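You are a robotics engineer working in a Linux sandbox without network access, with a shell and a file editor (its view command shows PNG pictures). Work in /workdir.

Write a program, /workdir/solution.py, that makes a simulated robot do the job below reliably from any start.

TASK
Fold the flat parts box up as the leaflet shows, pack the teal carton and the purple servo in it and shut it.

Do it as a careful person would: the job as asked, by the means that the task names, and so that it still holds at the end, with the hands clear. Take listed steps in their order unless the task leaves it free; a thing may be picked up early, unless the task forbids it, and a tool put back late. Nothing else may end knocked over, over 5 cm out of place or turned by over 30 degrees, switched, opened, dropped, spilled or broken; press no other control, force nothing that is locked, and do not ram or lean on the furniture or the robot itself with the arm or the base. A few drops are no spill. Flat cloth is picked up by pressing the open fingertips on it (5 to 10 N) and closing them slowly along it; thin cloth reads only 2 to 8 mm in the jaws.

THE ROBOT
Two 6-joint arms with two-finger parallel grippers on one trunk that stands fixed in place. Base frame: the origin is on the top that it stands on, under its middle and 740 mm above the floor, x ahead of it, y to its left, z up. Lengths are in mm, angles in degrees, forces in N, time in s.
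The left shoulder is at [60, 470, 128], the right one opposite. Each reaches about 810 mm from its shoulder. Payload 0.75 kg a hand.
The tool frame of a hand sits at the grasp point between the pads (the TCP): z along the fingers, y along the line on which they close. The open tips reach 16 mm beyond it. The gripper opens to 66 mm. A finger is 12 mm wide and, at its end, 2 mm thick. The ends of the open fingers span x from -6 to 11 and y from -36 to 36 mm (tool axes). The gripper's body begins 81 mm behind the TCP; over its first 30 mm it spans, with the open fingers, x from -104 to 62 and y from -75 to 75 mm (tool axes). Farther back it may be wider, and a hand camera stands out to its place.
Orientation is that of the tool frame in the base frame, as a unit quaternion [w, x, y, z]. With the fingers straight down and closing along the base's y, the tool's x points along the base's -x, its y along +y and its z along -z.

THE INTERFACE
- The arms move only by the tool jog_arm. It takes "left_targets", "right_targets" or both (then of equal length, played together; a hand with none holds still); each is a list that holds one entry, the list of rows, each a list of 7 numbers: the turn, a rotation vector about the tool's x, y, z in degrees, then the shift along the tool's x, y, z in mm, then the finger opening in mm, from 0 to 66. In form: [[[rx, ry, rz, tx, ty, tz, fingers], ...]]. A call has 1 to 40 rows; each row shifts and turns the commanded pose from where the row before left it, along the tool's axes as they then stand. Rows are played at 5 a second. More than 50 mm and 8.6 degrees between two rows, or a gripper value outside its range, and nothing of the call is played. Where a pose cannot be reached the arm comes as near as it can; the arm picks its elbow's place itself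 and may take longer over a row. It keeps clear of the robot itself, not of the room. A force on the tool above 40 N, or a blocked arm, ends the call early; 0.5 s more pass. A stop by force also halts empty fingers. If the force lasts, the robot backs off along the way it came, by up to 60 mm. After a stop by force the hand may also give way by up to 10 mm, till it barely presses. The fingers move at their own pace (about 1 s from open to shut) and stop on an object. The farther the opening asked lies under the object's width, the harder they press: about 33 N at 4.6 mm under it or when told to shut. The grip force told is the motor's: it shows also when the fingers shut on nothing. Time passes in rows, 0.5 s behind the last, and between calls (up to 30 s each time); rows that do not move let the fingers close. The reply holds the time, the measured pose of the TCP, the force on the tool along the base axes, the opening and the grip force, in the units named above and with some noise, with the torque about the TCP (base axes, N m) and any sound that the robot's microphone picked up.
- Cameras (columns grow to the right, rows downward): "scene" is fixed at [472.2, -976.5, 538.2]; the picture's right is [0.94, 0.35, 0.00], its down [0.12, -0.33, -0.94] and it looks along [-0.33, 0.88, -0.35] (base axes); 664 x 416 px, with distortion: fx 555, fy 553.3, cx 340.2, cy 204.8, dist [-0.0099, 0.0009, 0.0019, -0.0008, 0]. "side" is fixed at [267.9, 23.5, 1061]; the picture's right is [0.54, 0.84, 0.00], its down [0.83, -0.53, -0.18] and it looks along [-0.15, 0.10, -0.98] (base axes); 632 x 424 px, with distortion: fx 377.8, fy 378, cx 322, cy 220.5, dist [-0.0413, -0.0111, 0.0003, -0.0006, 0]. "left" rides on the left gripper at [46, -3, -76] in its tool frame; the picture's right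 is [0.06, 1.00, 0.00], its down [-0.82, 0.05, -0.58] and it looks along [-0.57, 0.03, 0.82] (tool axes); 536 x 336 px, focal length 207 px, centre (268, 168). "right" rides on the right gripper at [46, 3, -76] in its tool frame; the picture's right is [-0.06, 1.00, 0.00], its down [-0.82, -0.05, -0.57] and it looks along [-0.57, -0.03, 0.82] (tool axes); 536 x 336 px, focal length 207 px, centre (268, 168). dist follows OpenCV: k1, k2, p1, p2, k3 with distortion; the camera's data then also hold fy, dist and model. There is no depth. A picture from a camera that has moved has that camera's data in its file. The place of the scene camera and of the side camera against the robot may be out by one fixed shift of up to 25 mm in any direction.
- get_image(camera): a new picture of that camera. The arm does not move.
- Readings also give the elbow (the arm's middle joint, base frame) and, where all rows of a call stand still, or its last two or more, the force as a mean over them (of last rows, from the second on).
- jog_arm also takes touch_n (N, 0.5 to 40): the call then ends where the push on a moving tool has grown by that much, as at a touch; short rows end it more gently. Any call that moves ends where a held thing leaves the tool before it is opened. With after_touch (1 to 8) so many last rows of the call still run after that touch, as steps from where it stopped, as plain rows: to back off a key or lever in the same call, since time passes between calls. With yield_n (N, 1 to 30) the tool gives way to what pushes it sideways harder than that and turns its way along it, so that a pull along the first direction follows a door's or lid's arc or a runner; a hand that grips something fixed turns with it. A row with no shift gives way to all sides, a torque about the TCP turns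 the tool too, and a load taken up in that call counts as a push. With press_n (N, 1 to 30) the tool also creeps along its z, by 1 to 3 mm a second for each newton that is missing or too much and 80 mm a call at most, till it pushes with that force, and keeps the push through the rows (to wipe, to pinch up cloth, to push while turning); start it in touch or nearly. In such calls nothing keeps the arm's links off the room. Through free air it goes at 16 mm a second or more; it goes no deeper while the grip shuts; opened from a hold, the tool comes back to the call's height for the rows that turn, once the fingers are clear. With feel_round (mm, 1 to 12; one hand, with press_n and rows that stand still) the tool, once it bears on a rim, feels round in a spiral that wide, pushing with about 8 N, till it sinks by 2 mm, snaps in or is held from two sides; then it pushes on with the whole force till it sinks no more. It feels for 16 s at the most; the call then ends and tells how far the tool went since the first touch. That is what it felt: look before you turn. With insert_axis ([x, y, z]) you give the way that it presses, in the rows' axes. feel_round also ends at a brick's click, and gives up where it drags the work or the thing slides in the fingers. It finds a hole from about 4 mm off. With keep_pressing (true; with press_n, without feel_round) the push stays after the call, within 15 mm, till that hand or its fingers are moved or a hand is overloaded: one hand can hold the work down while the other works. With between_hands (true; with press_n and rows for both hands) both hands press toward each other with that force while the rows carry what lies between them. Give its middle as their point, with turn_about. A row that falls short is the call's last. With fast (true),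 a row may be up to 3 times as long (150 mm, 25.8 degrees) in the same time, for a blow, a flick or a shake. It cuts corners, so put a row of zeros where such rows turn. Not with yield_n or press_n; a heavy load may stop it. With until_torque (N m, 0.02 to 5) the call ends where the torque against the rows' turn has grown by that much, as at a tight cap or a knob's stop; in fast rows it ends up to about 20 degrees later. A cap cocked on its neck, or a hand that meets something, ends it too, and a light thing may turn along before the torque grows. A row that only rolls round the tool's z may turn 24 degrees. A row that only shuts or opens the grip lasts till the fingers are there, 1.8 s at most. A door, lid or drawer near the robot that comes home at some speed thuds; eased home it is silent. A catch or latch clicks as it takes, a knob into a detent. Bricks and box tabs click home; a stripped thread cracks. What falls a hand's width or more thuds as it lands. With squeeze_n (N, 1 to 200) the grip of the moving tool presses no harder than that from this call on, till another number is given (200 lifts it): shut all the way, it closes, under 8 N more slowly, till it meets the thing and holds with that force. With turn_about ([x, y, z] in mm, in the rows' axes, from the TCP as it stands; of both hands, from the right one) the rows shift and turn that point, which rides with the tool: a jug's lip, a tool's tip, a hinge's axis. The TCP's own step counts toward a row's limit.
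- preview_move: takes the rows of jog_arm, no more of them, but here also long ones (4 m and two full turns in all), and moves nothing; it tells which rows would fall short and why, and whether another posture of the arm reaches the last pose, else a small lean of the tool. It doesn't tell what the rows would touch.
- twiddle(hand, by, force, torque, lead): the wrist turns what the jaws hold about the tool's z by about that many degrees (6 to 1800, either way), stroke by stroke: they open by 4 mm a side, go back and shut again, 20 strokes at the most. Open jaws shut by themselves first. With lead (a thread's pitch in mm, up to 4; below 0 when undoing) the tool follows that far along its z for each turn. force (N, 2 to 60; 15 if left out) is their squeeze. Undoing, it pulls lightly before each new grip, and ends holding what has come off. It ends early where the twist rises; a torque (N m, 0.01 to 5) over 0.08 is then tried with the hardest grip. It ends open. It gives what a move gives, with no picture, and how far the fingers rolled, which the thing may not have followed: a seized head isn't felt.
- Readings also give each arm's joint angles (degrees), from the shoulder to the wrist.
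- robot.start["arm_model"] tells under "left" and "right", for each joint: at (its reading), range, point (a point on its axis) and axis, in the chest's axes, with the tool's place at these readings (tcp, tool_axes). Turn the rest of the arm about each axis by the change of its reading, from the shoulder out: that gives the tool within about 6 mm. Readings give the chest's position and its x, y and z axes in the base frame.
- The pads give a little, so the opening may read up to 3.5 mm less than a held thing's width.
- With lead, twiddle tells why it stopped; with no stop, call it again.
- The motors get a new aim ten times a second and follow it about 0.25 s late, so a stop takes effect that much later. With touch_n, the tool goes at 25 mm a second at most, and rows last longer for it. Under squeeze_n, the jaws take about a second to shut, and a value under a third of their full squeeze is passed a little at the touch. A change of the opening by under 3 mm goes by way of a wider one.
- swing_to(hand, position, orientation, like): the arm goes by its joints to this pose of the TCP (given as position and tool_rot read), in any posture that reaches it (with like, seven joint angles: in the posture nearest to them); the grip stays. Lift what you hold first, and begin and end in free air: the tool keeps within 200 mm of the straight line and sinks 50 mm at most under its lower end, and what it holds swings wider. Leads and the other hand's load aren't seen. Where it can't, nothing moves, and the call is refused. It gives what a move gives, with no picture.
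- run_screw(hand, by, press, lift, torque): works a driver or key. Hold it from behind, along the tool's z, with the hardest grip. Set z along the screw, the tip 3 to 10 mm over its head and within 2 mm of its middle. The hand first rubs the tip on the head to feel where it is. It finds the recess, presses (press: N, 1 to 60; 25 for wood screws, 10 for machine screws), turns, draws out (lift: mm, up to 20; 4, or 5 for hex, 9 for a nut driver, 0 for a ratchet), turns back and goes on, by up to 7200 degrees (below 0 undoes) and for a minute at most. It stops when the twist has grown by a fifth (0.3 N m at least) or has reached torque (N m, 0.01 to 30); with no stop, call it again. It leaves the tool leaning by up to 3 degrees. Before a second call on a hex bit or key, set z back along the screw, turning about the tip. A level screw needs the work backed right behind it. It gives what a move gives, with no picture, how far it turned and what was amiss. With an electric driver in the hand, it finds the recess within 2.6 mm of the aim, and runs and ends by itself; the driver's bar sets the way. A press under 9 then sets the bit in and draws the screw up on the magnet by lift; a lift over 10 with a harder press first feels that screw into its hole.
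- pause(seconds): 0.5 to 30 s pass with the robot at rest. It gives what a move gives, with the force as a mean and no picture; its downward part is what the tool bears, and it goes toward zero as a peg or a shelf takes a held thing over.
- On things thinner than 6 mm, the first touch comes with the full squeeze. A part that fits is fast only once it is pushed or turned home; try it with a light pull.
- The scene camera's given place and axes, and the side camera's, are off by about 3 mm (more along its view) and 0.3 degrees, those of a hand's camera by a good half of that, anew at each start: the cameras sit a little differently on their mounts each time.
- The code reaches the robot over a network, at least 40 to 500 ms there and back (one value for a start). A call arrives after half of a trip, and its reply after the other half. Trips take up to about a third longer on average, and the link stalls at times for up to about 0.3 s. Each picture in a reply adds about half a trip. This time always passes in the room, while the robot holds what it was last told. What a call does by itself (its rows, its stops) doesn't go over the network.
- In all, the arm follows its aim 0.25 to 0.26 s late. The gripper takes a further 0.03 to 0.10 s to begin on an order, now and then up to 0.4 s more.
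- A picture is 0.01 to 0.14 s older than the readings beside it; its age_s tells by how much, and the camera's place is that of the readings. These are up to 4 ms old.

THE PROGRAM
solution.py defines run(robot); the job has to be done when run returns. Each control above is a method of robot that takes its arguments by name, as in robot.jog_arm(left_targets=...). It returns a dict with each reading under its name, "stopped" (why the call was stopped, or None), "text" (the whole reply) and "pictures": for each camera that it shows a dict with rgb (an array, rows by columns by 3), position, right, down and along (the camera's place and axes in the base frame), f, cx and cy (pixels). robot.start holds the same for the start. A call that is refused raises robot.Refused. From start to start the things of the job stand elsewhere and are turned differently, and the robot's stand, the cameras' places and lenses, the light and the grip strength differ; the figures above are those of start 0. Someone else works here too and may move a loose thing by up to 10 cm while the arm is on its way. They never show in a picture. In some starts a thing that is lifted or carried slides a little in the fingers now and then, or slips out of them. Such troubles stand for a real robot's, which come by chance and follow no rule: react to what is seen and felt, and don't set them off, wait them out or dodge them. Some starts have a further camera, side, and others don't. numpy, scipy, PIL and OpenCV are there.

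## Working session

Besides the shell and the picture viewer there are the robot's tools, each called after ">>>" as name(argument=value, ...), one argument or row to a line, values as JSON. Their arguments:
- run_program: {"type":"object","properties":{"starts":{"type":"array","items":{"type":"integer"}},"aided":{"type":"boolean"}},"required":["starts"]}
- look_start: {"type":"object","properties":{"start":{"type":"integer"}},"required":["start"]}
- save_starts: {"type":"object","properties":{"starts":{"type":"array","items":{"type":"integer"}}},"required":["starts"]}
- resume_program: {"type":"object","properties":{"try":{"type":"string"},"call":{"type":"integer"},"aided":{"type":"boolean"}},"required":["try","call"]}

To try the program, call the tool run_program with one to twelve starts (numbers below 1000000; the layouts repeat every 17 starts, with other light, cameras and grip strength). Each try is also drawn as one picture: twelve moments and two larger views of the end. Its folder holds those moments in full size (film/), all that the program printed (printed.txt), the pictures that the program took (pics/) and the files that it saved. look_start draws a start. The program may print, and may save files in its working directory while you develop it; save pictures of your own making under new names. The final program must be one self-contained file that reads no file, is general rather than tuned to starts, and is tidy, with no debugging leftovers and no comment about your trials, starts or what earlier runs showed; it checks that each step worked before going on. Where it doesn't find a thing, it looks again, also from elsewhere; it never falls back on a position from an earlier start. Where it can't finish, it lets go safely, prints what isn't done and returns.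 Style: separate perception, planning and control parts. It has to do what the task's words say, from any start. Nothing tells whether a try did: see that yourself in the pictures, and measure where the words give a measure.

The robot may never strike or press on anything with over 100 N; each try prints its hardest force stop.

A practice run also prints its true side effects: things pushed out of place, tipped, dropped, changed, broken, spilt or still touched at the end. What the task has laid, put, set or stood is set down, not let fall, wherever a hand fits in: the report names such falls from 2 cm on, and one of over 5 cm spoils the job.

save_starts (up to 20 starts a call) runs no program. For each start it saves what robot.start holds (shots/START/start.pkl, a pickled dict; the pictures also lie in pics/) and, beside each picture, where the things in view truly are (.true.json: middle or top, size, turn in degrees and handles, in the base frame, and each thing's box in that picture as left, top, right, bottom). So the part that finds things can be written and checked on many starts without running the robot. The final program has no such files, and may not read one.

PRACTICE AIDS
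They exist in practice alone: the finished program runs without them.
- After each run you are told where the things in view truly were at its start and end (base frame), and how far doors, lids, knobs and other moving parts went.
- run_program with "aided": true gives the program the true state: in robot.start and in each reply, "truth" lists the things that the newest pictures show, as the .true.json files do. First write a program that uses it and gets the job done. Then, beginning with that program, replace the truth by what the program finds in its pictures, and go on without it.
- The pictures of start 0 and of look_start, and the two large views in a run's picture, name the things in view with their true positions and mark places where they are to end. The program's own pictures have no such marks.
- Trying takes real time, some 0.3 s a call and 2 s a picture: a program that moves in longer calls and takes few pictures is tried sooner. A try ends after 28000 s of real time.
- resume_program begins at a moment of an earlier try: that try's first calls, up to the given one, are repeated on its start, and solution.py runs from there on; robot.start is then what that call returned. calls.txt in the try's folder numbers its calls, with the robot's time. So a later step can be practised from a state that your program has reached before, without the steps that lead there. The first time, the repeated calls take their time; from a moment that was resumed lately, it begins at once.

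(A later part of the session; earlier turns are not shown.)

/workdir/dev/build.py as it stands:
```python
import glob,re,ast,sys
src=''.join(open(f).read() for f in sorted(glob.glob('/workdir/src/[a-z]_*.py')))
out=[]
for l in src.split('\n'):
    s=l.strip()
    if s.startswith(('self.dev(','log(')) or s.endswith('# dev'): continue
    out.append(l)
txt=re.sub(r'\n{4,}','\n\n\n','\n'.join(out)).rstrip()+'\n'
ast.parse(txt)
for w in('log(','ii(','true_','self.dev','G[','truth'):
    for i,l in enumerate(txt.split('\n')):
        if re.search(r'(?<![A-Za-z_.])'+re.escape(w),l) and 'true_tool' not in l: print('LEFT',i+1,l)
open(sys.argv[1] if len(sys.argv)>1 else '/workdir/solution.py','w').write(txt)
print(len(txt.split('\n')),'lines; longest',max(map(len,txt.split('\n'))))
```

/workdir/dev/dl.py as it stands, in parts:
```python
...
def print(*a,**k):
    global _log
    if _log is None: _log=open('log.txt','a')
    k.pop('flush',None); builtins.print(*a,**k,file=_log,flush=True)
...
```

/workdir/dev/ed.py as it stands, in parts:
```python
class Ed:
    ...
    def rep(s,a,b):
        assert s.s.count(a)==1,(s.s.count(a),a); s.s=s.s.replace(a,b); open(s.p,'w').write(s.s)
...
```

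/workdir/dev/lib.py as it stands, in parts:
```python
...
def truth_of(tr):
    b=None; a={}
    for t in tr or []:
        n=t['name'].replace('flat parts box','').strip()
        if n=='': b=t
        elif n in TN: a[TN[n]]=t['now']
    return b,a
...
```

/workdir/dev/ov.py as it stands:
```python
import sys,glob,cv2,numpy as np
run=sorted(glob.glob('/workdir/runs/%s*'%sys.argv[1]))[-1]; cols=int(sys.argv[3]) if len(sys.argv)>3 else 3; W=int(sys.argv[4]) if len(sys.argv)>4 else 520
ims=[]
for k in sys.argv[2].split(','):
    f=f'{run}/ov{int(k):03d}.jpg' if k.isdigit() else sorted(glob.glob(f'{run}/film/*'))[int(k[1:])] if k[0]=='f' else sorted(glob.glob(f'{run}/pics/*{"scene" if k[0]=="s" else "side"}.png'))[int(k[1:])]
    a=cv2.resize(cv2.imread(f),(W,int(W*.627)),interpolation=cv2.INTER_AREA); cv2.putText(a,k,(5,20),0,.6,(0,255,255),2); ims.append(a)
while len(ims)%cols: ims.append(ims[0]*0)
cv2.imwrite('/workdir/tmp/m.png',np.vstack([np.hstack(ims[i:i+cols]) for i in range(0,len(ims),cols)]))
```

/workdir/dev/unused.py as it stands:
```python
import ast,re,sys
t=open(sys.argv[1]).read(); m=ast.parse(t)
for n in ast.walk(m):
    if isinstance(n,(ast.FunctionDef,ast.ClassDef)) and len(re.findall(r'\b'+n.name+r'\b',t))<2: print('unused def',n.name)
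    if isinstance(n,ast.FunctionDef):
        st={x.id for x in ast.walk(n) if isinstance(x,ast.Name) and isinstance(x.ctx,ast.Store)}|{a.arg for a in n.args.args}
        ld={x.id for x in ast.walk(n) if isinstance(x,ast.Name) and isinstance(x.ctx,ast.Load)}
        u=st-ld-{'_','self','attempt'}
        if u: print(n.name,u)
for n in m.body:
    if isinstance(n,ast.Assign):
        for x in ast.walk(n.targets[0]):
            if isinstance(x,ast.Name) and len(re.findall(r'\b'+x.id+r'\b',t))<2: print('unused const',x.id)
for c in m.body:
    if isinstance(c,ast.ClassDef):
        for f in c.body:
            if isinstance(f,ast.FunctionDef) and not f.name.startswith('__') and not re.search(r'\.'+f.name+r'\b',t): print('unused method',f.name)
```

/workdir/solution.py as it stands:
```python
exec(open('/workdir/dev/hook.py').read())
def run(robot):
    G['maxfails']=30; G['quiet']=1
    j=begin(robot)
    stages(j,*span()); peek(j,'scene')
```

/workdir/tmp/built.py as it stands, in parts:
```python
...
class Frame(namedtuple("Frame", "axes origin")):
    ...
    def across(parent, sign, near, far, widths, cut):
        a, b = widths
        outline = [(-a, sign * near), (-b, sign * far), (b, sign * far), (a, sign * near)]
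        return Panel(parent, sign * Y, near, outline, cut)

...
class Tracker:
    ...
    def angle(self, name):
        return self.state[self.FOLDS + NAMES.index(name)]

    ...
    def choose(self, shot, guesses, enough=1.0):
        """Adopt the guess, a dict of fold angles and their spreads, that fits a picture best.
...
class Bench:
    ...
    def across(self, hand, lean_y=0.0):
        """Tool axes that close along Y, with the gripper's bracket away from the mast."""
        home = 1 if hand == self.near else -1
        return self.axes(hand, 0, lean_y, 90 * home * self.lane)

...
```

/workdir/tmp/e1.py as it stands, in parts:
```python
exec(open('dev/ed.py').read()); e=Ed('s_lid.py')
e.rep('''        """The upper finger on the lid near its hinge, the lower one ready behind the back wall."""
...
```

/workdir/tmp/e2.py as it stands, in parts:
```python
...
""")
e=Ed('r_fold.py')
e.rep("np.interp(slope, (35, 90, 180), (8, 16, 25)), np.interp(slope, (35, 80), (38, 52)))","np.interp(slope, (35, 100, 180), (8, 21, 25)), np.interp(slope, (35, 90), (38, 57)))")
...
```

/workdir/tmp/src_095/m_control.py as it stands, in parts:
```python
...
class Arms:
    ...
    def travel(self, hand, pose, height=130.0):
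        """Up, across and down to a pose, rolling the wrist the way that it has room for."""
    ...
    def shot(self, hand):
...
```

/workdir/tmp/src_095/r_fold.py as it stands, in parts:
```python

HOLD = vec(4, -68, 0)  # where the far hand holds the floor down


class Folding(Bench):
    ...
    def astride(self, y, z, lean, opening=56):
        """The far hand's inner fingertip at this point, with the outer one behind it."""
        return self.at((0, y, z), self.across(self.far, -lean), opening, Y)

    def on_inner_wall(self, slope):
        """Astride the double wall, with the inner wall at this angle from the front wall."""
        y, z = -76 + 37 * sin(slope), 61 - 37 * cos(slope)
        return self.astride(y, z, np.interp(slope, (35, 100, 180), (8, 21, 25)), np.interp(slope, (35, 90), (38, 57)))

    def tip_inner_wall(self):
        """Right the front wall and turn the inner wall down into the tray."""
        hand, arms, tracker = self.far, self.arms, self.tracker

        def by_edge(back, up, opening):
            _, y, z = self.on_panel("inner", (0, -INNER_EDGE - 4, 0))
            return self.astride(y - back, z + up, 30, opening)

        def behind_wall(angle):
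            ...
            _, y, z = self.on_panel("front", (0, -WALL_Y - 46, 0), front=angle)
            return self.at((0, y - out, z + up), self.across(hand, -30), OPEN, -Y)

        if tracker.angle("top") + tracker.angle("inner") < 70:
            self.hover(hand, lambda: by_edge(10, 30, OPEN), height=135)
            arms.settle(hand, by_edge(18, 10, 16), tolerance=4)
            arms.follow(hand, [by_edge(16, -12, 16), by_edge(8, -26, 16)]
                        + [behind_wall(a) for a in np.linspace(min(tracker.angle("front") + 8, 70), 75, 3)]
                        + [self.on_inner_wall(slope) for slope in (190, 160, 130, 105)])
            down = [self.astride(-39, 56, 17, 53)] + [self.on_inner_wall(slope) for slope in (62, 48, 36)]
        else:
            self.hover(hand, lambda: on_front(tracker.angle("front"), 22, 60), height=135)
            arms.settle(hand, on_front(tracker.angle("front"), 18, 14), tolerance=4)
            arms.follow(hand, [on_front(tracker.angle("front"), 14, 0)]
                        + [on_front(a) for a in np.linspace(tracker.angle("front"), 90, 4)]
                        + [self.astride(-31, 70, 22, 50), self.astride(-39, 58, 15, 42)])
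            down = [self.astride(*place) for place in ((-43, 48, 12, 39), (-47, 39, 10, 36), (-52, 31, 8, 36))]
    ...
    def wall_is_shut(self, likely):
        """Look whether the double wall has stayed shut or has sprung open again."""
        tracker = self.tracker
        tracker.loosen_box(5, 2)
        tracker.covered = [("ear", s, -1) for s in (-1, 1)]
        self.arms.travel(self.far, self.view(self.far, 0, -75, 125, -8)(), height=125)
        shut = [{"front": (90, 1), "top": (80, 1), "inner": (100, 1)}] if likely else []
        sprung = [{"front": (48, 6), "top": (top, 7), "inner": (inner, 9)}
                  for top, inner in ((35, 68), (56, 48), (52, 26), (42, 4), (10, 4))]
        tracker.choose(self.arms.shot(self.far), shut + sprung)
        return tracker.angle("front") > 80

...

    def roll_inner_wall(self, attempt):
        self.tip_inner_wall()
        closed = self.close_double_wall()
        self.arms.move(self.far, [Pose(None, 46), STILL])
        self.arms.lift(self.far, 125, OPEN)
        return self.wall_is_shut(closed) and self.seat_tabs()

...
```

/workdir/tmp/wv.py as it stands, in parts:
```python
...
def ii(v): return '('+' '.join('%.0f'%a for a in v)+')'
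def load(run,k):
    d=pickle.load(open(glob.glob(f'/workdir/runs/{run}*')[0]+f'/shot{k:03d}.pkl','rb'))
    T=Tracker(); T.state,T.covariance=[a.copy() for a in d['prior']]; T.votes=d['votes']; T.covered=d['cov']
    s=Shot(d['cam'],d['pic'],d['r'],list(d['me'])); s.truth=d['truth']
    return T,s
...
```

```bash
cd /workdir && cat src/p_plan.py src/t_job.py
```

```text
# ======================================================================================
# Planning
# ======================================================================================


class Bench:
    """Poses and moves that all steps share. The near hand is on the lid's side of the box,
    the far hand on the side of the front wall."""

    def __init__(self, robot, reading):
        self.tracker = Tracker()
        self.arms = Arms(robot, self.tracker, reading)
        self.near, self.far = HANDS
        self.lane = 1.0  # the sign of y on the near hand's half of the table
        self.sightings = {}
        self.carried = None
        self.grip_height = 0.0  # of the near fingertips on the side that they hold
        self.flap_rest = 0.0  # the angle to which the lid's flap springs back
        self.hinge_held = False

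    # ---- poses in the box frame

    def axes(self, hand, lean_x=0.0, lean_y=0.0, roll=0.0):
        """Tool axes whose body leans towards +X and +Y; unrolled, it closes along X."""
        home = 1 if hand == self.near else -1
        upright = np.column_stack([home * Y, home * X, -Z])
        return turn([-lean_y, lean_x, 0]) @ turn(roll * Z) @ upright

    def across(self, hand, lean_y=0.0):
        """Tool axes that close along Y, with the gripper's bracket away from the mast."""
        home = 1 if hand == self.near else -1
        return self.axes(hand, 0, lean_y, 90 * home * self.lane)

    def at(self, tip, axes, opening, towards=None, frame=None):
        """The pose that has the fingertips at a point of the box frame: their middle, or
        the one finger that lies in the direction `towards`."""
        finger = 0 if towards is None else np.sign(axes[:, 1] @ towards)
        tool = Frame(axes, np.asarray(tip, float) - axes @ vec(0, finger * opening / 2, TIP))
        return Pose((frame or self.tracker.box()).carry(tool), opening)

    def view(self, hand, x, y, z=100, lean_y=0.0):
        return lambda: self.at((x, y, z), self.axes(hand, 0, lean_y), OPEN)

    def on_panel(self, name, point, **folds):
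        """Where a point of the flat blank lies in the box frame with these folds changed."""
        angles = [folds.get(each, self.tracker.angle(each)) for each in NAMES]
        return panel_frames(angles)[name](point)

    def riding(self, name, tip, axes, opening, folds):
        """A pose that rides on a panel, given in the flat blank, with these folds changed."""
        angles = [folds.get(each, self.tracker.angle(each)) for each in NAMES]
        return self.at(tip, axes, opening, frame=self.tracker.box().carry(panel_frames(angles)[name]))

    def tip(self, hand, towards=None):
        tool = self.tracker.box().relative(self.arms.tool(hand))
        finger = 0 if towards is None else np.sign(tool.axes[:, 1] @ towards)
        return tool(vec(0, finger * self.arms.opening(hand) / 2, TIP))

    def station(self, x, y):
        """A place for the box, with its lid towards the near arm."""
        return Frame(turn((90 - self.lane * 90) * Z), vec(x, self.lane * y, 0))

    def askew(self, station):
        return wrap(heading(station.axes[:, 0]) - self.tracker.state[5])

    def overview(self, hand, x=130, y=250, z=195):
        """A pose that looks down on the hand's own half of the table."""
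        side = 1 if hand == "left" else -1
        axes = turn(side * 8 * X) @ np.column_stack([side * Y, side * X, -Z])
        return self.at((x, side * y, z), axes, OPEN, frame=BASE)

    # ---- looking

    def is_packed(self, item):
        x, y, _ = self.tracker.box().inside(self.sightings[item.name].place)
        return abs(x) < 80 and abs(y) < 72

    def look(self, hand):
        held = self.arms.pressing or self.arms.asked[self.near] == 0 or self.hinge_held
        return self.tracker.correct(self.arms.shot(hand), loose=not held)

    def look_again(self, hand):
        """The box was not recognised: look from higher up and farther back."""
        back = self.tracker.box().axes @ (Y if hand == self.near else -Y)
        for _ in range(3):
            goal = self.arms.goal(hand)
            higher = self.arms.raised(hand, goal, goal.origin[2] + 45)
            self.arms.move(hand, [Pose(higher), Pose(Frame(goal.axes, higher.origin + 25 * back), OPEN), STILL],
                           free=True)
            self.tracker.loosen_folds(4)
            if self.tracker.correct(self.arms.shot(hand), loose=True):
                return
        raise Snag("the box is not to be seen")

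    def hover(self, hand, pose, height=130.0):
        """Go to a pose that depends on where the box is, until a look from there agrees."""
        lost = False
        for _ in range(4):
            aimed = pose()
            self.arms.travel(hand, aimed, height)
            if not self.look(hand) and not lost:
                lost = True
                self.look_again(hand)
            elif norm(pose().frame.origin - aimed.frame.origin) < 30:
                return
        raise Snag("the box does not stay in one place")

    def measure(self, hand, name, views=()):
        """Look from here, then from other places, until a doubted fold's angle is clear."""
        self.look(hand)
        for view in views:
            if name not in self.tracker.votes:
                break
            self.arms.travel(hand, view(), height=100)
            self.look(hand)
        self.tracker.expect(name, self.tracker.angle(name), 4 if name in self.tracker.votes else 2)
        return self.tracker.angle(name)

    def insist(self, hand, failure, step, *arguments, attempts=3, height=130.0):
        """Repeat a step, which is told the attempt's number, until it reports success."""
        for attempt in range(attempts):
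            try:
                if step(*arguments, attempt):
                    return
            except Snag as snag:
                log('  SNAG', snag)
                if attempt == attempts - 1:
                    raise Unfinished(f"{failure}: {snag}") from snag
                if self.carried:
                    self.set_down()
                self.arms.lift(hand, height, OPEN)
                self.tracker.loosen_box(8, 2)
        raise Unfinished(failure)

    # ---- holding and moving the blank

    def park(self, hand):
        """Back to the hand's own end of the box, out of the other's way."""
        home = 1 if hand == self.near else -1
        self.arms.travel(hand, self.view(hand, 0, 150 if home > 0 else -230, 150, home * 10)())

    def hold(self, hand, x, y, axes, opening, newtons):
        """Press the blank to the table and keep it so."""
        self.hover(hand, lambda: self.at((x, y, 85), axes, OPEN))
        self.arms.move(hand, [self.at((x, y, 80), axes, opening), STILL, STILL,
                              self.at((x, y, 16), axes, opening)], step=20)
        self.arms.keep_pressing(hand, newtons, 7)
        self.tracker.loosen_box(6, 1.5)

    def let_go(self, hand):
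        if self.arms.asked[hand] == 0:
            self.arms.relax(hand)
            self.arms.move(hand, [Pose(None, 40), STILL])
        self.arms.lift(hand)
        self.tracker.loosen_box(10, 2)

    def set_down(self):
        """Lower what is held until it bears, then let it go."""
        hand, arms = self.far, self.arms
        for _ in range(3):
            before = arms.tool(hand).origin[2]
            arms.press(hand, 4, [STILL] * 6, arms.downward(hand))
            if before - arms.tool(hand).origin[2] < 2.5:
                break
        log('  set down', ii(arms.tool(hand)(Z * TIP)), ii(arms.force(hand)))
        arms.relax(hand)
        arms.move(hand, [Pose(None, arms.opening(hand) + 16), STILL, arms.shifted(hand, Z * 30)], step=10)
        self.carried = None
        arms.lift(hand, 115, OPEN)

    def drag(self, hand, station, tolerance=8):
        """Pull the box to a station under the fingertips that hold it."""
        arms, newtons = self.arms, self.arms.pressing[hand]
        shift = (station.origin - self.tracker.box().origin) * [1, 1, 0]
        if norm(shift) > tolerance:
            self.tracker.state[:3] += arms.slide(hand, shift)
            self.tracker.loosen_box(4, 2)
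            arms.keep_pressing(hand, newtons, 0)

    def nudge(self, spot, shift):
        """Draw the blank along under one fingertip of the near hand; tells how far it went.
        `shift` is asked for once the hand has had a look."""
        hand, arms = self.near, self.arms

        def finger(z):
            return self.at((*spot, z), self.axes(hand, -6 * self.lane), OPEN, -self.lane * X)

        self.hover(hand, lambda: finger(90), height=90)
        wanted = shift() * [1, 1, 0]
        if norm(wanted) < 10:
            return 0 * wanted
        arms.move(hand, [finger(14)], step=20)
        arms.press(hand, 6, [STILL] * 6, arms.downward(hand))
        moved = arms.slide(hand, wanted)
        arms.lift(hand, 90)
        return moved

    def slide_box(self, station, pivot):
        """Bring one point of the blank to where it belongs at a station."""
        for _ in range(4):
            moved = self.nudge((-25 * self.lane, 35), lambda: station(pivot) - self.tracker.box()(pivot))
            self.tracker.state[:3] += moved
            self.tracker.loosen_box(min(6, norm(moved)), min(3, norm(moved)))
            if norm((station(pivot) - self.tracker.box()(pivot))[:2]) < 12:
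                return
        raise Snag("the blank does not slide to the work place")

    def square(self, station):
        """Turn the blank about the far hand's fingertips until it lies as the station does."""
        tracker, spot = self.tracker, vec(-35 * self.lane, 110, 0)
        for _ in range(3):
            if abs(self.askew(station)) < 4.5:
                return
            self.arms.keep_pressing(self.far, 7, 0)
            pivot = self.tip(self.far) * [1, 1, 0]
            moved = self.nudge(spot[:2], lambda: (station.axes - tracker.box().axes) @ (spot - pivot))
            lever = tracker.box().axes @ (spot - pivot)
            yaw = tracker.state[5] + wrap(heading(lever + moved) - heading(lever))
            tracker.place_box(*(tracker.box()(pivot) - turn(yaw * Z) @ pivot)[:2], yaw, 8, 3)
            self.hover(self.near, self.view(self.near, 0, 70), height=100)
            log('   squared', ii(tracker.state[[0, 1, 5]]), true_box())


class Job(Packing, Folding, Closing):
    def steps(self):
        return [("find the box and the two items", self.survey),
                ("clear the work place", self.clear_work_place),
                ("fold the sides up", self.fold_sides),
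                ("turn the back ears in", self.fold_back_ears),
                ("turn the front ears in", self.fold_front_ears),
                ("raise the front wall", self.fold_front),
                ("square the sides", self.advance),
                ("click the inner wall home", self.tuck_inner_wall),
                ("crease the back wall", self.tip_tray),
                ("raise the lid", self.raise_back_wall),
                ("fold the lid's wings", self.fold_wings),
                ("pack the carton and the servo", self.pack),
                ("fold the lid's flap", self.bend_flap),
                ("lower the lid", self.lower_lid),
                ("tuck the flap in", self.tuck_flap),
                ("shut the lid", self.shut_lid)]

    def withdraw(self):
        """Set down what is held, let go and get both hands clear."""
        if self.carried:
            self.set_down()
        for hand in HANDS:
            if self.arms.asked[hand] == 0:
                self.arms.move(hand, [Pose(None, self.arms.opening(hand) + 25), STILL])
            self.arms.lift(hand, max(170, self.arms.tool(hand).origin[2] + 40))


def run(robot):
    job = Job(robot, robot.start)
    steps = job.steps()
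    for number, (title, step) in enumerate(steps):
        try:
            step()
        except (Unfinished, robot.Refused) as trouble:
            job.withdraw()
            print(f"Stopped: {trouble}. Not done:", "; ".join(title for title, _ in steps[number:]))
            return
        print(f"{job.arms.reading['time']:4.0f} s  done: {title}")
```

```bash
cd /workdir && for d in runs/0[789]*_start*; do [ -f $d/log.txt ] || continue; if grep -q "== tuck_inner_wall" $d/log.txt; then r=$(basename $d); W=250 N=200 dev/C $r tuck_inner_wall 2>/dev/null | awk -v r=$r '/== tip_tray/{exit} /^ L/&&!l{l=1; s=""; for(i=1;i<=NF;i++) if($i~/^(front|top|inner)=/) s=s" "$i} />tip_in/{n++; if(n==1){a=$3" "$4" "$5}; if(n==2){b=$3" "$4" "$5}} END{print r, n/2, "|"s, "|", a, "|", b}'; fi; done | sed 's/front=/f/g; s/top=/t/g; s/inner=/i/g; s/_start/ /' | tail -70
```

```text
073 76 2 | t11/3 | f90 t70 i18 | f82 t57 i55
073 77 2 | f44/48 t12/6 | f90 t70 i19 | f80 t56 i56
073 79 2 | t12/4 | f90 t70 i17 | f45 t68 i52
073 82 0.5 | f46/52 t8/-2 | f90 t71 i20 | 
076 77 2.5 | f90/90 t77/80 i102/100 | f90 t66 i11 | f90 t70 i27
077 77 0 | |  | 
082 86 1 | | f90 t66 i11 | f89 t96 i48
082 87 1 | t13/3 | f90 t68 i14 | f90 t98 i29
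082 88 1 | t11/4 | f90 t69 i15 | f90 t98 i39
082 90 1 | t13/4 | f90 t69 i14 | f90 t98 i37
082 91 2 | | f90 t68 i12 | f90 t97 i35
082 92 1 | f44/48 t12/5 | f90 t66 i11 | f89 t97 i50
082 94 1 | f44/49 t12/7 | f90 t67 i11 | f89 t97 i48
082 95 2 | f43/49 t11/-0 | f90 t67 i12 | f90 t98 i41
084 100 1 | f43/47 t13/6 | f90 t62 i11 | f88 t88 i54
084 102 1 | t11/3 | f90 t68 i13 | f88 t96 i37
084 103 1 | | f90 t66 i11 | f89 t97 i48
084 109 1 | f44/48 t10/3 | f90 t66 i11 | f90 t98 i44
084 110 4 | | f90 t66 i13 | f87 t76 i67
084 111 1 | t1/6 | f90 t64 i12 | f89 t94 i53
084 86 1 | | f90 t66 i11 | f89 t97 i45
084 94 1 | | f90 t67 i11 | f89 t97 i45
085 102 1 | | f90 t67 i12 | f88 t93 i39
085 109 1 | f44/48 t11/4 | f90 t66 i11 | f89 t97 i46
085 110 1 | t11/3 | f90 t66 i11 | f90 t98 i42
085 112 1 | f44/49 t12/3 | f90 t68 i13 | f90 t96 i39
085 113 1 | | f90 t66 i11 | f90 t97 i42
085 114 4 | | f90 t62 i12 | f90 t67 i10
085 116 1 | | f90 t67 i12 | f90 t97 i44
085 94 1 | | f90 t67 i12 | f89 t97 i43
086 109 1 | t11/2 | f90 t69 i14 | f90 t98 i37
086 112 1 | f43/48 t12/4 | f90 t65 i10 | f89 t97 i50
086 113 1 | t11/4 | f90 t66 i11 | f89 t97 i46
086 114 1 | t1/6 | f90 t58 i12 | f88 t94 i45
086 117 1 | f43/47 t12/6 | f90 t60 i12 | f89 t96 i51
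086 118 1 | f44/46 t13/8 | f90 t66 i11 | f89 t97 i48
086 119 1 | f43/47 | f90 t66 i11 | f89 t97 i52
086 120 1 | | f90 t64 i11 | f89 t97 i45
087 121 1 | f45/50 t13/3 | f90 t68 i13 | f90 t98 i44
087 122 1 | t11/3 | f90 t67 i12 | f90 t98 i42
087 123 1 | f42/45 | f90 t64 i12 | f89 t97 i57
087 124 1 | t11/6 | f90 t67 i11 | f89 t97 i52
087 125 1 | t3/-2 | f90 t67 i12 | f89 t97 i46
087 126 1 | t12/4 | f90 t68 i13 | f90 t98 i41
087 128 1 | t1/7 | f90 t63 i12 | f89 t97 i52
087 130 1 | f45/49 t11/3 | f90 t65 i11 | f88 t96 i46
091 127 1 | f44/48 t9/2 | f90 t61 i12 | f88 t97 i43
091 129 1 | t10/3 | f90 t66 i11 | f88 t96 i44
091 131 1 | | f90 t64 i12 | f89 t94 i26
091 132 1 | t1/-3 | f90 t66 i11 | f90 t98 i45
091 133 1 | | f90 t68 i13 | f89 t97 i49
091 134 1 | | f90 t63 i12 | f88 t93 i52
091 135 1 | t13/3 | f90 t69 i14 | f90 t98 i39
091 136 1 | t11/4 | f90 t68 i13 | f90 t97 i36
094 137 1 | f44/49 t11/5 | f90 t63 i11 | f89 t97 i46
094 138 1 | t10/4 | f90 t68 i14 | f88 t97 i36
094 139 1 | t12/4 | f90 t69 i13 | f89 t97 i31
094 140 1 | f44/46 t10/6 | f90 t64 i11 | f89 t97 i48
094 141 1 | | f90 t67 i12 | f89 t97 i50
094 142 1 | | f90 t68 i12 | f89 t97 i47
094 143 1 | | f90 t47 i13 | f89 t83 i83
094 144 1 | | f90 t62 i11 | f89 t97 i50
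095 145 1 | t1/5 | f91 t61 i12 | f89 t97 i49
095 146 1 | f44/49 t11/5 | f90 t67 i11 | f89 t97 i48
095 147 4 | f39/52 t10/-1 | f67 t97 i8 | f77 t95 i8
095 148 1 | | f90 t63 i12 | f88 t96 i28
095 149 1 | t12/3 | f90 t68 i13 | f90 t98 i31
095 150 1 | t1/6 | f90 t66 i11 | f89 t97 i50
095 151 1 | f44/48 t11/3 | f90 t66 i11 | f90 t97 i37
095 152 1 | | f90 t67 i12 | f89 t97 i48
```

```bash
cd /workdir && W=200 N=60 dev/C 095_start147 fold_front | sed -n '/== fold_front call/,/== tuck/p' | head -30; python3 dev/ov.py 095_start147 49,50,51,52,53,54 3 536; cat tmp/wv.py | head -30
```

```text
== fold_front call 285 t496
 >grip_s1640 t513 front=0 top=0 inner=-0 (98 30 23) F(0 0 6) g2/33 lean(0 10) T(171 -203 2 167 0)
 carried (-1 -4 23)
 L47l 31/77 (159 -190 180) T(156 -192 -179)
 >raise_1675 t538 front=6 top=28 inner=15 (-3 -137 48) F(1 -20 2) g66/0 lean(1 -25) T(158 -196 2 180 0)
 >raise_1677 t546 front=90 top=17 inner=5 (1 -41 86) F(1 -20 -3) g66/0 lean(0 -25) T(158 -196 2 180 0)
 L49l 50/99 (164 -191 182) T(158 -195 180) front=47/49[15] top=13/7 inner=3/3
== advance call 314 t549
 carried (3 -10 24)
 L50l 56/112 (162 -127 179) T(161 -131 178) front=39/49
== tuck_inner_wall call 323 t567
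exec(open('/workdir/dev/lib.py').read())
log=print
def ii(v): return '('+' '.join('%.0f'%a for a in v)+')'
def load(run,k):
    d=pickle.load(open(glob.glob(f'/workdir/runs/{run}*')[0]+f'/shot{k:03d}.pkl','rb'))
    T=Tracker(); T.state,T.covariance=[a.copy() for a in d['prior']]; T.votes=d['votes']; T.covered=d['cov']
    s=Shot(d['cam'],d['pic'],d['r'],list(d['me'])); s.truth=d['truth']
    return T,s
if __name__=='__main__':
  for run,k in (('079',22),('079',24),('079',23),('079',12),('073_start75',68),('073_start75',70),('073_start82',57),('073_start82',59),('079',5),('079',9)):
    T,s=load(run,k); b,ang=truth_of(s.truth)
    for w in(-1,1): T.doubt(('wing',w),30,115,90)
    keep={w:T.votes['wing',w][1] for w in(-1,1)}; A=T.votes['wing',1][0]
    T.correct(s,True)
    print(run,k,ii(T.quality),[(ang.get(('wing',w)),round(T.angle(('wing',w))),round(T.margins['wing',w],1)) for w in(-1,1)])
    for w in(-1,1): print('    ',ii(keep[w][20:54:2]))
  print('    ',ii(A[20:54:2]))
```

View /workdir/tmp/m.png

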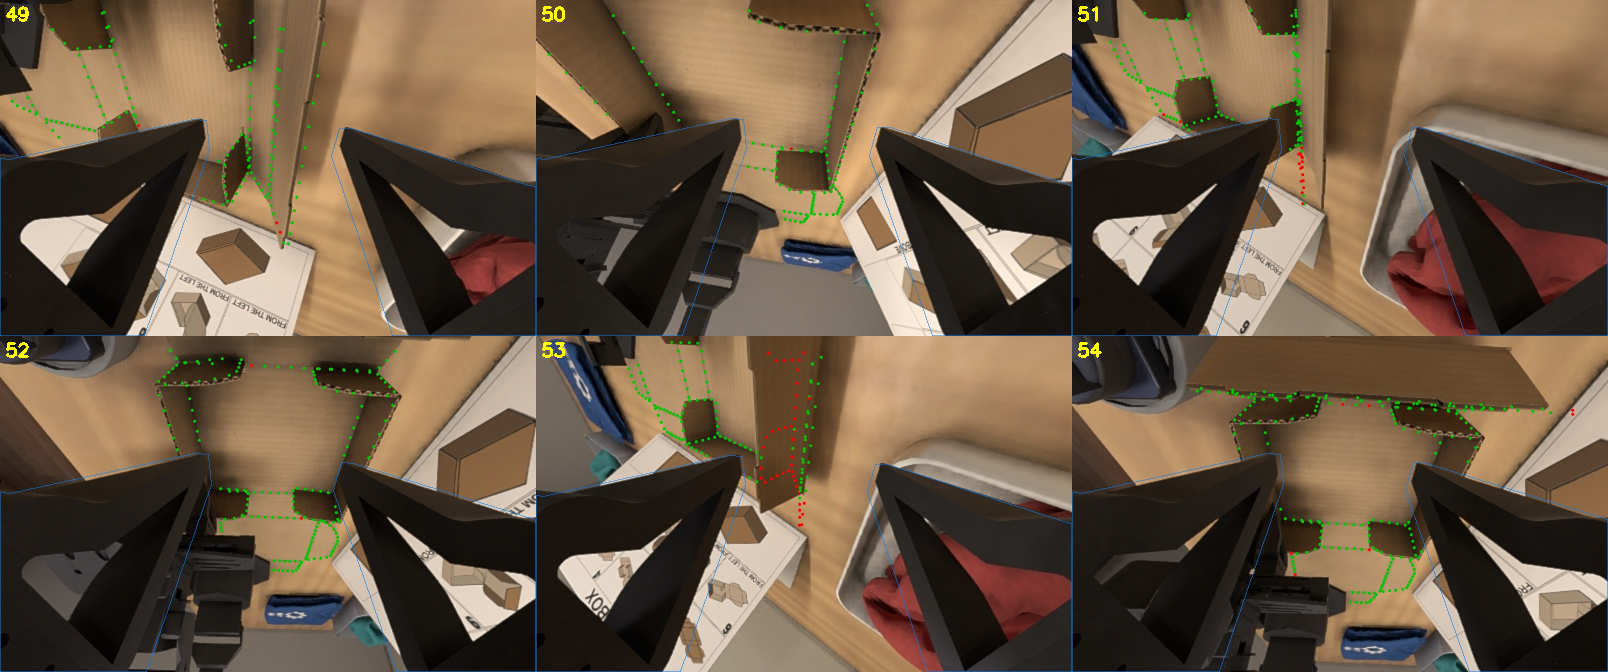

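```bash
cd /workdir && cat > tmp/fw.py <<'E'
__name__='x'; exec(open('/workdir/tmp/wv.py').read())
import re
def guesses(first):
    folds=[(10,3)] if first else [(10,3),(35,68),(56,48),(52,26),(42,4),(62,5)]
    return [{"front":(f,3),"top":(t,5),"inner":(i,6 if i>10 else 2)} for f in (37,45) for t,i in folds]
for run,k,first in (('095_start147',49,1),('095_start147',51,1),('095_start147',53,0),('095_start147',55,0),('095_start147',57,0),('095_start147',49,0)):
    T,s=load(run,k); b,ang=truth_of(s.truth); T.votes={}
    T.choose(s,guesses(first)); print(run,k,[ang.get(n) for n in('front','top','inner')],ii([T.angle(n) for n in('front','top','inner')]))
E
python3 tmp/fw.py; for r in 084_start110 085_start114 082_start91 082_start95; do W=150 N=200 dev/C $r tuck_inner_wall | sed '/== tip_tray/,$d' | grep -E "^ (L|C|>tip)"; done
```

```text
   choose [('(73 147)', '(47 13 3)'), ('(73 147)', '(46 14 3)')]
095_start147 49 [47.2, 12.6, 3.0] (47 13 3)
   choose [('(70 150)', '(38 9 2)'), ('(69 150)', '(39 8 2)')]
095_start147 51 [39.2, 10.1, 0.7] (38 9 2)
   choose [('(60 121)', '(36 47 22)'), ('(59 121)', '(40 55 4)'), ('(59 120)', '(37 58 4)')]
095_start147 53 [38.0, 55.0, 4.7] (36 47 22)
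   choose [('(58 122)', '(38 63 5)'), ('(58 121)', '(36 51 25)'), ('(58 122)', '(35 46 35)')]
095_start147 55 [37.8, 64.0, 4.7] (38 63 5)
   choose [('(59 121)', '(38 63 5)'), ('(58 120)', '(36 51 25)'), ('(58 119)', '(37 44 32)')]
095_start147 57 [36.3, 65.2, 4.7] (38 63 5)
   choose [('(73 147)', '(47 12 3)'), ('(73 147)', '(46 14 3)'), ('(62 138)', '(49 36 3)')]
095_start147 49 [47.2, 12.6, 3.0] (47 12 3)
 L59l 77/150 (161 -123 181) T(153 -116 -180)
 >tip_in1690 t584 front=90 top=66 inner=13 (-2 -63 66) F(1 -15 1) g51/0 lean(0 -17) T(153 -116 2 -180 0)
 >tip_in1693 t590 front=87 top=76 inner=67 (3 -71 29) F(1 -7 3) g38/1 lean(0 -8) T(153 -116 2 -180 0)
 C60l (164 -121 181) T(153 -117 179) front=52/51 top=44/36 inner=64/69
 L61l 48/105 (163 -121 181) T(153 -117 179) front=52/51 top=44/36 inner=64/70
 >tip_in1690 t625 front=91 top=44 inner=64 (-10 -56 53) F(0 -29 8) g50/7 lean(0 -13) T(157 -122 2 176 0)
 >tip_in1693 t631 front=86 top=58 inner=83 (5 -68 32) F(0 0 4) g39/0 lean(0 -9) T(156 -122 2 176 0)
 C62l (167 -119 181) T(154 -118 178) front=52/51 top=44/36 inner=67/70
 L63l 48/106 (166 -119 181) T(154 -118 178) top=44/36 inner=67/70
 >tip_in1690 t665 front=91 top=44 inner=67 (-11 -55 53) F(3 -29 8) g50/7 lean(0 -13) T(158 -124 2 175 0)
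 >tip_in1693 t671 front=75 top=5 inner=115 (3 -65 37) F(0 -4 11) g50/30 lean(0 -9) T(157 -124 2 175 0)
 C64l (172 -116 181) T(159 -117 178) front=52/51 top=20/30 inner=74/66
 L65l 49/106 (171 -116 182) T(159 -117 178) top=20/30 inner=74/66
 >tip_in1690 t728 front=90 top=26 inner=76 (-8 -55 52) F(2 -25 7) g50/4 lean(-0 -14) T(161 -122 2 176 0)
 >tip_in1693 t733 front=78 top=1 inner=119 (2 -65 39) F(-3 7 9) g50/28 lean(1 -10) T(159 -121 2 177 0)
 C66l (174 -114 181) T(160 -118 177) front=52/58 top=15/25 inner=74/62
 L41l 65/139 (159 -124 180) T(154 -114 -180)
 >tip_in1705 t453 front=90 top=62 inner=12 (-2 -64 65) F(2 -15 1) g51/0 lean(1 -17) T(155 -115 2 180 0)
 >tip_in1707 t460 front=90 top=67 inner=10 (-3 -61 63) F(1 -6 0) g43/0 lean(1 -14) T(156 -116 2 179 0)
 C42l (155 -125 178) T(156 -117 179) front=51/70 top=44/35 inner=1/68
 L43l 37/102 (156 -126 178) T(155 -115 180) front=44/70 top=44/35 inner=2/69
 >tip_in1705 t489 front=39 top=38 inner=0 (1 -58 53) F(3 -12 -1) g42/0 lean(-0 -15) T(155 -115 2 179 0)
 >tip_in1707 t493 front=39 top=38 inner=0 (1 -69 28) F(3 -14 -0) g36/0 lean(-0 -8) T(155 -115 2 179 0)
 C44l (151 -118 178) T(155 -114 180) front=38/90 top=37/80 inner=0/100
 L45l 63/169 (151 -118 178) T(155 -114 180) front=38/90 top=37/80 inner=0/100
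 L46l 56/150 (152 -119 178) T(155 -115 180) front=39/90 top=37/80 inner=0/100
 L47l 67/171 (152 -118 178) T(155 -116 179) front=39/90 top=37/80 inner=0/100
 L48l 47/113 (154 -118 178) T(155 -116 179) front=39/90 top=37/80 inner=0/100
 >tip_in1705 t574 front=38 top=37 inner=-0 (-1 -59 53) F(2 -12 0) g42/0 lean(0 -16) T(155 -116 2 179 0)
 >tip_in1707 t578 front=38 top=37 inner=-0 (0 -69 29) F(2 -10 0) g36/0 lean(0 -8) T(155 -116 2 179 0)
 C49l (149 -117 179) T(155 -115 180) front=38/90 top=38/80 inner=0/100
 L50l 63/170 (149 -118 179) T(155 -115 180) front=38/90 top=38/80 inner=0/100
 L51l 57/154 (150 -118 179) T(155 -115 180) front=39/90 top=38/80 inner=0/100
 L52l 68/174 (150 -118 179) T(155 -116 179) front=39/90 top=38/80 inner=0/100
 L53l 45/110 (152 -118 179) T(155 -116 179) front=39/90 top=38/80 inner=0/100
 >tip_in1705 t660 front=38 top=36 inner=-0 (-0 -58 53) F(3 -13 -1) g42/0 lean(0 -16) T(155 -116 2 179 0)
 >tip_in1707 t665 front=38 top=36 inner=-0 (1 -69 29) F(3 -11 0) g36/0 lean(-0 -9) T(155 -116 2 179 0)
 C54l (146 -116 179) T(155 -115 180) front=38/90 top=38/80 inner=0/100
 L55l 63/168 (147 -116 179) T(155 -115 180) front=38/90 top=38/80 inner=0/100
 L56l 58/153 (148 -116 179) T(155 -115 180) front=39/90 top=38/80 inner=0/100
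 L57l 67/165 (147 -116 179) T(155 -116 179) front=39/90 top=38/80 inner=0/100
 L60r 71/149 (162 125 -1) T(166 123 -1)
 >tip_in1681 t562 front=90 top=68 inner=12 (1 -63 66) F(-1 -16 1) g51/0 lean(-1 -16) T(166 122 2 0 0)
 >tip_in1684 t567 front=90 top=97 inner=35 (-2 -66 33) F(0 6 1) g41/2 lean(-0 -10) T(166 124 2 1 0)
 C61r (165 122 -0) T(166 125 1) front=90/89 top=70/80 inner=109/100
 L62r 71/166 (166 123 -0) T(166 124 1) front=90/89 top=70/80 inner=108/100
 L63r 77/167 (166 123 -0) T(166 124 1) top=70/80 inner=107/100
 L64r 65/148 (166 123 -0) T(166 124 1) top=70/80 inner=107/100
 L65r 53/114 (165 123 -0) T(167 124 1) top=70/80 inner=106/100
 >tip_in1681 t635 front=90 top=69 inner=107 (10 -54 51) F(-1 -23 3) g49/4 lean(-1 -15) T(169 130 2 4 0)
 >tip_in1684 t640 front=87 top=67 inner=78 (-5 -72 29) F(-1 -6 2) g39/0 lean(-0 -9) T(166 125 2 1 0)
 C66r (168 121 -1) T(166 125 1) front=90/90 top=78/80 inner=102/100
 L67r 73/167 (168 121 -1) T(166 125 1) top=78/80 inner=102/100
 L34l 77/158 (159 -126 182) T(160 -128 -178) front=43/49 top=11/-0
 >tip_in1681 t392 front=90 top=67 inner=12 (-2 -64 66) F(1 -15 2) g52/0 lean(0 -18) T(160 -128 2 -178 0)
 >tip_in1684 t397 front=90 top=98 inner=41 (3 -70 28) F(1 -10 2) g36/2 lean(0 -9) T(160 -128 2 -179 0)
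 C35l (160 -125 181) T(160 -128 -179) front=90/90 top=70/80 inner=109/100
 L36l 84/178 (160 -125 181) T(160 -128 -179) front=90/90 top=70/80 inner=108/100
 L37l 72/158 (160 -125 181) T(160 -128 -179) top=70/80 inner=108/100
 L38l 81/175 (160 -125 181) T(160 -128 -179) top=70/80 inner=107/100
 L39l 61/118 (160 -125 181) T(160 -128 -179) top=70/80 inner=106/100
 >tip_in1681 t466 front=90 top=69 inner=107 (-6 -55 53) F(2 -25 6) g50/5 lean(-0 -14) T(162 -132 2 179 0)
 >tip_in1684 t471 front=86 top=51 inner=90 (4 -68 32) F(0 -2 3) g38/2 lean(-0 -10) T(162 -131 2 179 0)
 C40l (164 -127 180) T(162 -131 179) front=90/90 top=78/80 inner=101/100
 L41l 83/171 (164 -127 179) T(162 -131 179) top=78/80 inner=101/100
```

```bash
cd /workdir && python3 - <<'E'
exec(open('dev/ed.py').read()); e=Ed('r_fold.py')
e.rep('''np.interp(slope, (35, 90), (38, 57)))''','''np.interp(slope, (35, 90, 105, 112), (38, 57, 57, OPEN)))''')
e.rep('''        return self.astride(y, z, np.interp(slope, (35, 100, 180), (8, 21, 25)), np.interp''','''        return self.astride(y, z, np.interp(slope, (35, 100, 180), (8, 21, 25)),
                            np.interp''')
e.rep('''for slope in (190, 160, 130, 105)])''','''for slope in (190, 160, 130, 112, 105)])''')
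e.rep('''    def tip_inner_wall(self):''','''    def measure_open_wall(self, folds):
        """Find how the front wall stands while it is open; `folds` are guesses for its upper creases."""
        self.arms.travel(self.far, self.at((0, -165, 132), self.across(self.far, -25), OPEN), height=135)
        self.tracker.choose(self.arms.shot(self.far),
                            [{"front": (front, 3), "top": (top, 5), "inner": (inner, 2 + inner / 10)}
                             for front in (37, 44, 51) for top, inner in folds])

    def tip_inner_wall(self):''')
e.rep('''        sprung = [{"front": (48, 6), "top": (top, 7), "inner": (inner, 9)}
                  for top, inner in ((35, 68), (56, 48), (52, 26), (42, 4), (10, 4))]''','''        sprung = [{"front": (46, 4), "top": (top, 7), "inner": (inner, 9)} for top, inner in OPEN_WALLS]''')
e.rep('''HOLD = vec(4, -68, 0)  # where the far hand holds the floor down
''','''HOLD = vec(4, -68, 0)  # where the far hand holds the floor down
OPEN_WALLS = [(10, 3), (42, 4), (62, 5), (52, 26), (56, 48), (35, 68)]  # the upper creases, sprung back
''')
e.rep('''    def roll_inner_wall(self, attempt):
''','''    def roll_inner_wall(self, attempt):
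        if self.tracker.angle("front") < 80:
            self.measure_open_wall(OPEN_WALLS if attempt else OPEN_WALLS[:1])
''')
E
cat src/m_control.py
```

```text
# ======================================================================================
# Control
# ======================================================================================

# A true tool frame in the base frame and a finger opening; None keeps the one before.
Pose = namedtuple("Pose", "frame opening", defaults=(None, None))
STILL = Pose()
WRIST, REACH = 200.0, 588.0  # from the wrist to the TCP, and at most to the shoulder


class Arms:
    """Moves the hands to true poses, allowing for the errors that the tracker has seen."""

    def __init__(self, robot, tracker, reading):
        self.robot, self.tracker, self.reading = robot, tracker, reading
        self.aim = {hand: tool_frame(reading, hand) for hand in HANDS}
        self.asked = {hand: OPEN for hand in HANDS}
        self.last_shot = dict(self.aim)
        self.mount_errors = {hand: [] for hand in HANDS}
        self.pressing = {}
        self.clicks = 0
        self.shoulder = {hand: vec(*robot.start["arm_model"][hand]["point"][1]) + reading["chest position"]
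                         for hand in HANDS}

    def tool(self, hand):
        return self.tracker.true_tool(hand, tool_frame(self.reading, hand))

    def goal(self, hand):
        return self.tracker.true_tool(hand, self.aim[hand])

    def opening(self, hand):
        return self.reading[hand + "_gripper_width"]

    def force(self, hand):
        return vec(*self.reading[hand + "_ft_force"])

    def roll(self, hand, frame):
        """How far the wrist is rolled from its middle, where the camera faces the shoulder."""
        home = self.shoulder[hand] - frame(vec(0, 0, -WRIST))
        return wrap(heading(frame.axes[:, 0]) - heading(home))

    def raised(self, hand, frame, height):
        """The frame at this height, or as high as the arm reaches there."""
        wrist = frame(vec(0, 0, -WRIST)) - self.shoulder[hand]
        spare = np.sqrt(max(0.0, REACH ** 2 - wrist[:2] @ wrist[:2])) - wrist[2]
        return Frame(frame.axes, frame.origin + Z * min(height - frame.origin[2], max(spare, 0.0)))

    def rows(self, hand, poses, step, turn_step):
        """Rows that lead through the poses, and the aim and opening at their end."""
        here, opening, rows = self.aim[hand], self.asked[hand], []
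        for pose in poses:
            there = here if pose.frame is None else self.tracker.read_tool(hand, pose.frame)
            wanted = opening if pose.opening is None else float(np.clip(pose.opening, 0, OPEN))
            shift, twist = there.origin - here.origin, rotation_vector(here.axes.T @ there.axes)
            count = int(max(1, np.ceil(norm(shift) / step), np.ceil(norm(twist) / turn_step)))
            for i in range(count):
                axes = here.axes @ turn(twist * i / count)
                rows.append([*map(float, twist / count), *map(float, shift @ axes / count), wanted])
            here, opening = there, wanted
        return rows, here, opening

    def move(self, hand, poses, step=40.0, turn_step=8.0, free=False, **options):
        """Play the poses; tells whether the hand was neither stopped nor held short."""
        rows, aim, self.asked[hand] = self.rows(hand, poses, step, turn_step)
        for first in range(0, len(rows), 40):
            self.reading = self.robot.jog_arm(**{hand + "_targets": [rows[first:first + 40]]},
                                              **options)
            self.clicks += str(self.reading.get("heard")).count("click")
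            if self.reading["stopped"] or "out of reach" in self.reading["text"]:
                self.aim[hand] = tool_frame(self.reading, hand)
                for other in set(self.pressing) - {hand} if self.reading["stopped"] else ():
                    self.press_anew(other)
                return False
        lag = tool_frame(self.reading, hand).origin - aim.origin
        if "press_n" in options:
            axis = aim.axes @ options["insert_axis"]
            aim = Frame(aim.axes, aim.origin + axis * (lag @ axis + 4))
        elif free:
            aim = Frame(aim.axes, aim.origin + 0.4 * lag)
        self.aim[hand] = aim
        return True

    def reaches(self, hand, poses):
        rows = self.rows(hand, poses, 150, 30)[0]
        return "fall short" not in self.robot.preview_move(**{hand + "_targets": [rows]})["text"]

    def is_near(self, hand, frame, distance=25.0):
        offset = frame.relative(self.tool(hand))
        return norm(offset.origin) < distance and norm(rotation_vector(offset.axes)) < 12

    def travel(self, hand, pose, height=130.0):
        """Up, across and down to a pose, rolling the wrist the way that it has room for."""
        there = pose.frame
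        if there(Z * TIP)[2] < 22:
            raise Snag(f"the {hand} hand would hit the table")
        for _ in range(2):
            here, top = self.goal(hand), max(height, there.origin[2])
            path = [Pose(self.raised(hand, here, top))] if here.origin[2] < top - 5 else []
            rolled = self.roll(hand, there) - self.roll(hand, here)
            if abs(rolled) > 130:
                halfway = Frame(turn(rolled / 2 * Z) @ here.axes, (here.origin + there.origin) / 2)
                path.append(Pose(self.raised(hand, halfway, top)))
            path += [Pose(self.raised(hand, there, top), pose.opening), pose, STILL]
            if self.move(hand, path, step=48, free=True) or self.is_near(hand, there, 15):
                return
            if "can't take that pose" in self.reading["text"] or abs(self.reading[hand + "_joint angles"][4]) > 100:
                self.unwind(hand, self.raised(hand, there, top))
            elif "stretched" in self.reading["text"]:
                self.move(hand, [self.shifted(hand, 40 * self.homeward(hand))], step=20)
            elif norm((self.tool(hand).origin - self.shoulder[hand])[:2]) < 170:
                self.move(hand, [self.shifted(hand, 15 * Z - 30 * self.homeward(hand))])
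        raise Snag(f"the {hand} hand could not get to its place")

    def unwind(self, hand, frame):
        """Go to a frame by the joints, back into the arm's usual posture."""
        read = self.tracker.read_tool(hand, frame)
        x, y, z, w = map(float, Rotation.from_matrix(read.axes).as_quat())
        like = list(self.reading[hand + "_joint angles"])
        like[4:] = 0.0, 60.0, 0.0
        try:
            self.reading = self.robot.swing_to(hand=hand, position=list(map(float, read.origin)),
                                               orientation=[w, x, y, z], like=like)
        except self.robot.Refused:
            return
        self.aim[hand] = tool_frame(self.reading, hand) if self.reading["stopped"] else read

    def lift(self, hand, height=130.0, opening=None):
        self.pressing.pop(hand, None)
        here = self.goal(hand)
        rise = max(0.0, self.raised(hand, here, height).origin[2] - here.origin[2])
        self.move(hand, [self.shifted(hand, Z * min(rise, 20)), self.shifted(hand, Z * rise, opening)],
                  step=25, free=True)

    def settle(self, hand, pose, tolerance=2.5):
        """Go to a pose in free air and take out what the soft joints leave of the way."""
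        done = self.move(hand, [pose], step=25)
        for _ in range(2):
            lag = self.tool(hand).origin - pose.frame.origin
            if not done or norm(lag) < tolerance:
                break
            self.aim[hand] = Frame(self.aim[hand].axes, self.aim[hand].origin + 0.8 * lag)
            done = self.move(hand, [pose])
        if not done and not self.is_near(hand, pose.frame, 10):
            raise Snag(f"the {hand} hand was held up on its way")

    def follow(self, hand, poses, most=(12, 12, 32), gain=0.7, step=6.0):
        """Go through the poses one by one, leading the soft arm by what it has lagged."""
        lead, most = self.goal(hand).origin - self.tool(hand).origin, vec(*most)
        for pose in poses:
            led = Frame(pose.frame.axes, pose.frame.origin + lead.clip(-most, most))
            done = self.move(hand, [Pose(led, pose.opening)], step=step, turn_step=4)
            lead = (lead.clip(-most, most) + gain * (pose.frame.origin - self.tool(hand).origin)) * done

    def relax(self, hand):
        """Command the place where the hand is, so that it stops pushing."""
        self.move(hand, [Pose(Frame(self.goal(hand).axes, self.tool(hand).origin))], step=15)

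    def press(self, hand, newtons, poses, direction=-Z, **options):
        axis = self.goal(hand).axes.T @ unit(direction)
        return self.move(hand, poses, press_n=newtons, insert_axis=list(map(float, axis)), **options)

    def homeward(self, hand):
        return unit((self.shoulder[hand] - self.tool(hand).origin) * [1, 1, 0])

    def eased(self, hand, direction):
        """A push downward also shoves the tip away from the shoulder; this one does not."""
        return direction + 0.25 * max(0.0, -direction[2]) * self.homeward(hand)

    def downward(self, hand):
        return self.eased(hand, -Z)

    def keep_pressing(self, hand, newtons, rows):
        """Press down and stay so; the push is renewed when the other hand's stop ends it."""
        self.pressing.pop(hand, None)
        if rows:
            self.press(hand, 7, [STILL] * rows, self.downward(hand))
        self.press(hand, newtons / 2, [STILL] * 2, self.downward(hand), keep_pressing=True)
        for _ in range(3):
            if not self.press(hand, newtons, [STILL] * 4, self.downward(hand), keep_pressing=True):
                newtons *= 0.75
            elif self.force(hand)[2] > 0.9 * newtons:
                break
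        log('   holds', hand, newtons, ii(self.force(hand)))
        self.pressing[hand] = newtons

    def press_anew(self, hand):
        """A stop has ended the hand's push and left it sagging: right it and press again."""
        axes, newtons = self.goal(hand).axes, self.pressing.pop(hand)
        self.aim[hand] = tool_frame(self.reading, hand)
        self.press(hand, 7, [Pose(Frame(axes, self.tool(hand).origin)), STILL, STILL], self.downward(hand))
        self.keep_pressing(hand, newtons, 0)

    def slide(self, hand, shift):
        """Draw pressing fingertips over the table, leading the soft arm until they are there."""
        def level(v):
            return v * [1, 1, 0]

        def press_towards(step):
            self.press(hand, 6, [self.shifted(hand, step), STILL], self.downward(hand), step=9)

        goal = self.tool(hand)(Z * TIP) + shift
        press_towards(level(self.tool(hand).origin - self.goal(hand).origin) + shift + 6 * unit(shift))
        for _ in range(4):
            rest = level(goal - self.tool(hand)(Z * TIP))
            if norm(rest) < 3.5:
                break
            press_towards(unit(rest) * min(norm(rest) + 2, 12))
        log('   slid', ii(shift[:2]), 'rest', ii(rest[:2]), 'lead', ii(self.goal(hand).origin - self.tool(hand).origin), ii(self.force(hand)))
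        press_towards(0.8 * level(self.tool(hand).origin - self.goal(hand).origin))
        return shift - level(goal - self.tool(hand)(Z * TIP))

    def shifted(self, hand, shift, opening=None):
        goal = self.goal(hand)
        return Pose(Frame(goal.axes, goal.origin + shift), opening)

    def wait(self, seconds):
        self.reading = self.robot.pause(seconds=seconds)

    def shot(self, hand):
        now, before = tool_frame(self.reading, hand), self.last_shot[hand]
        self.tracker.loosen_hand(hand, norm(now.origin - before.origin),
                                 norm(rotation_vector(now.axes.T @ before.axes)))
        self.last_shot[hand] = now
        picture = self.robot.get_image(camera=hand)["pictures"][hand]
        return Shot(hand, picture, self.reading, self.mount_errors[hand])
```

```bash
cd /workdir && python3 dev/build.py && python3 dev/unused.py solution.py; python3 -c "import ast;ast.parse(open('solution.py').read())"; wc solution.py; cp solution.py tmp/final_096.py; cp -r src tmp/src_096
```

```text
2324 lines; longest 126
unused def run
unused def __call__
  2323  12782 114825 solution.py
```

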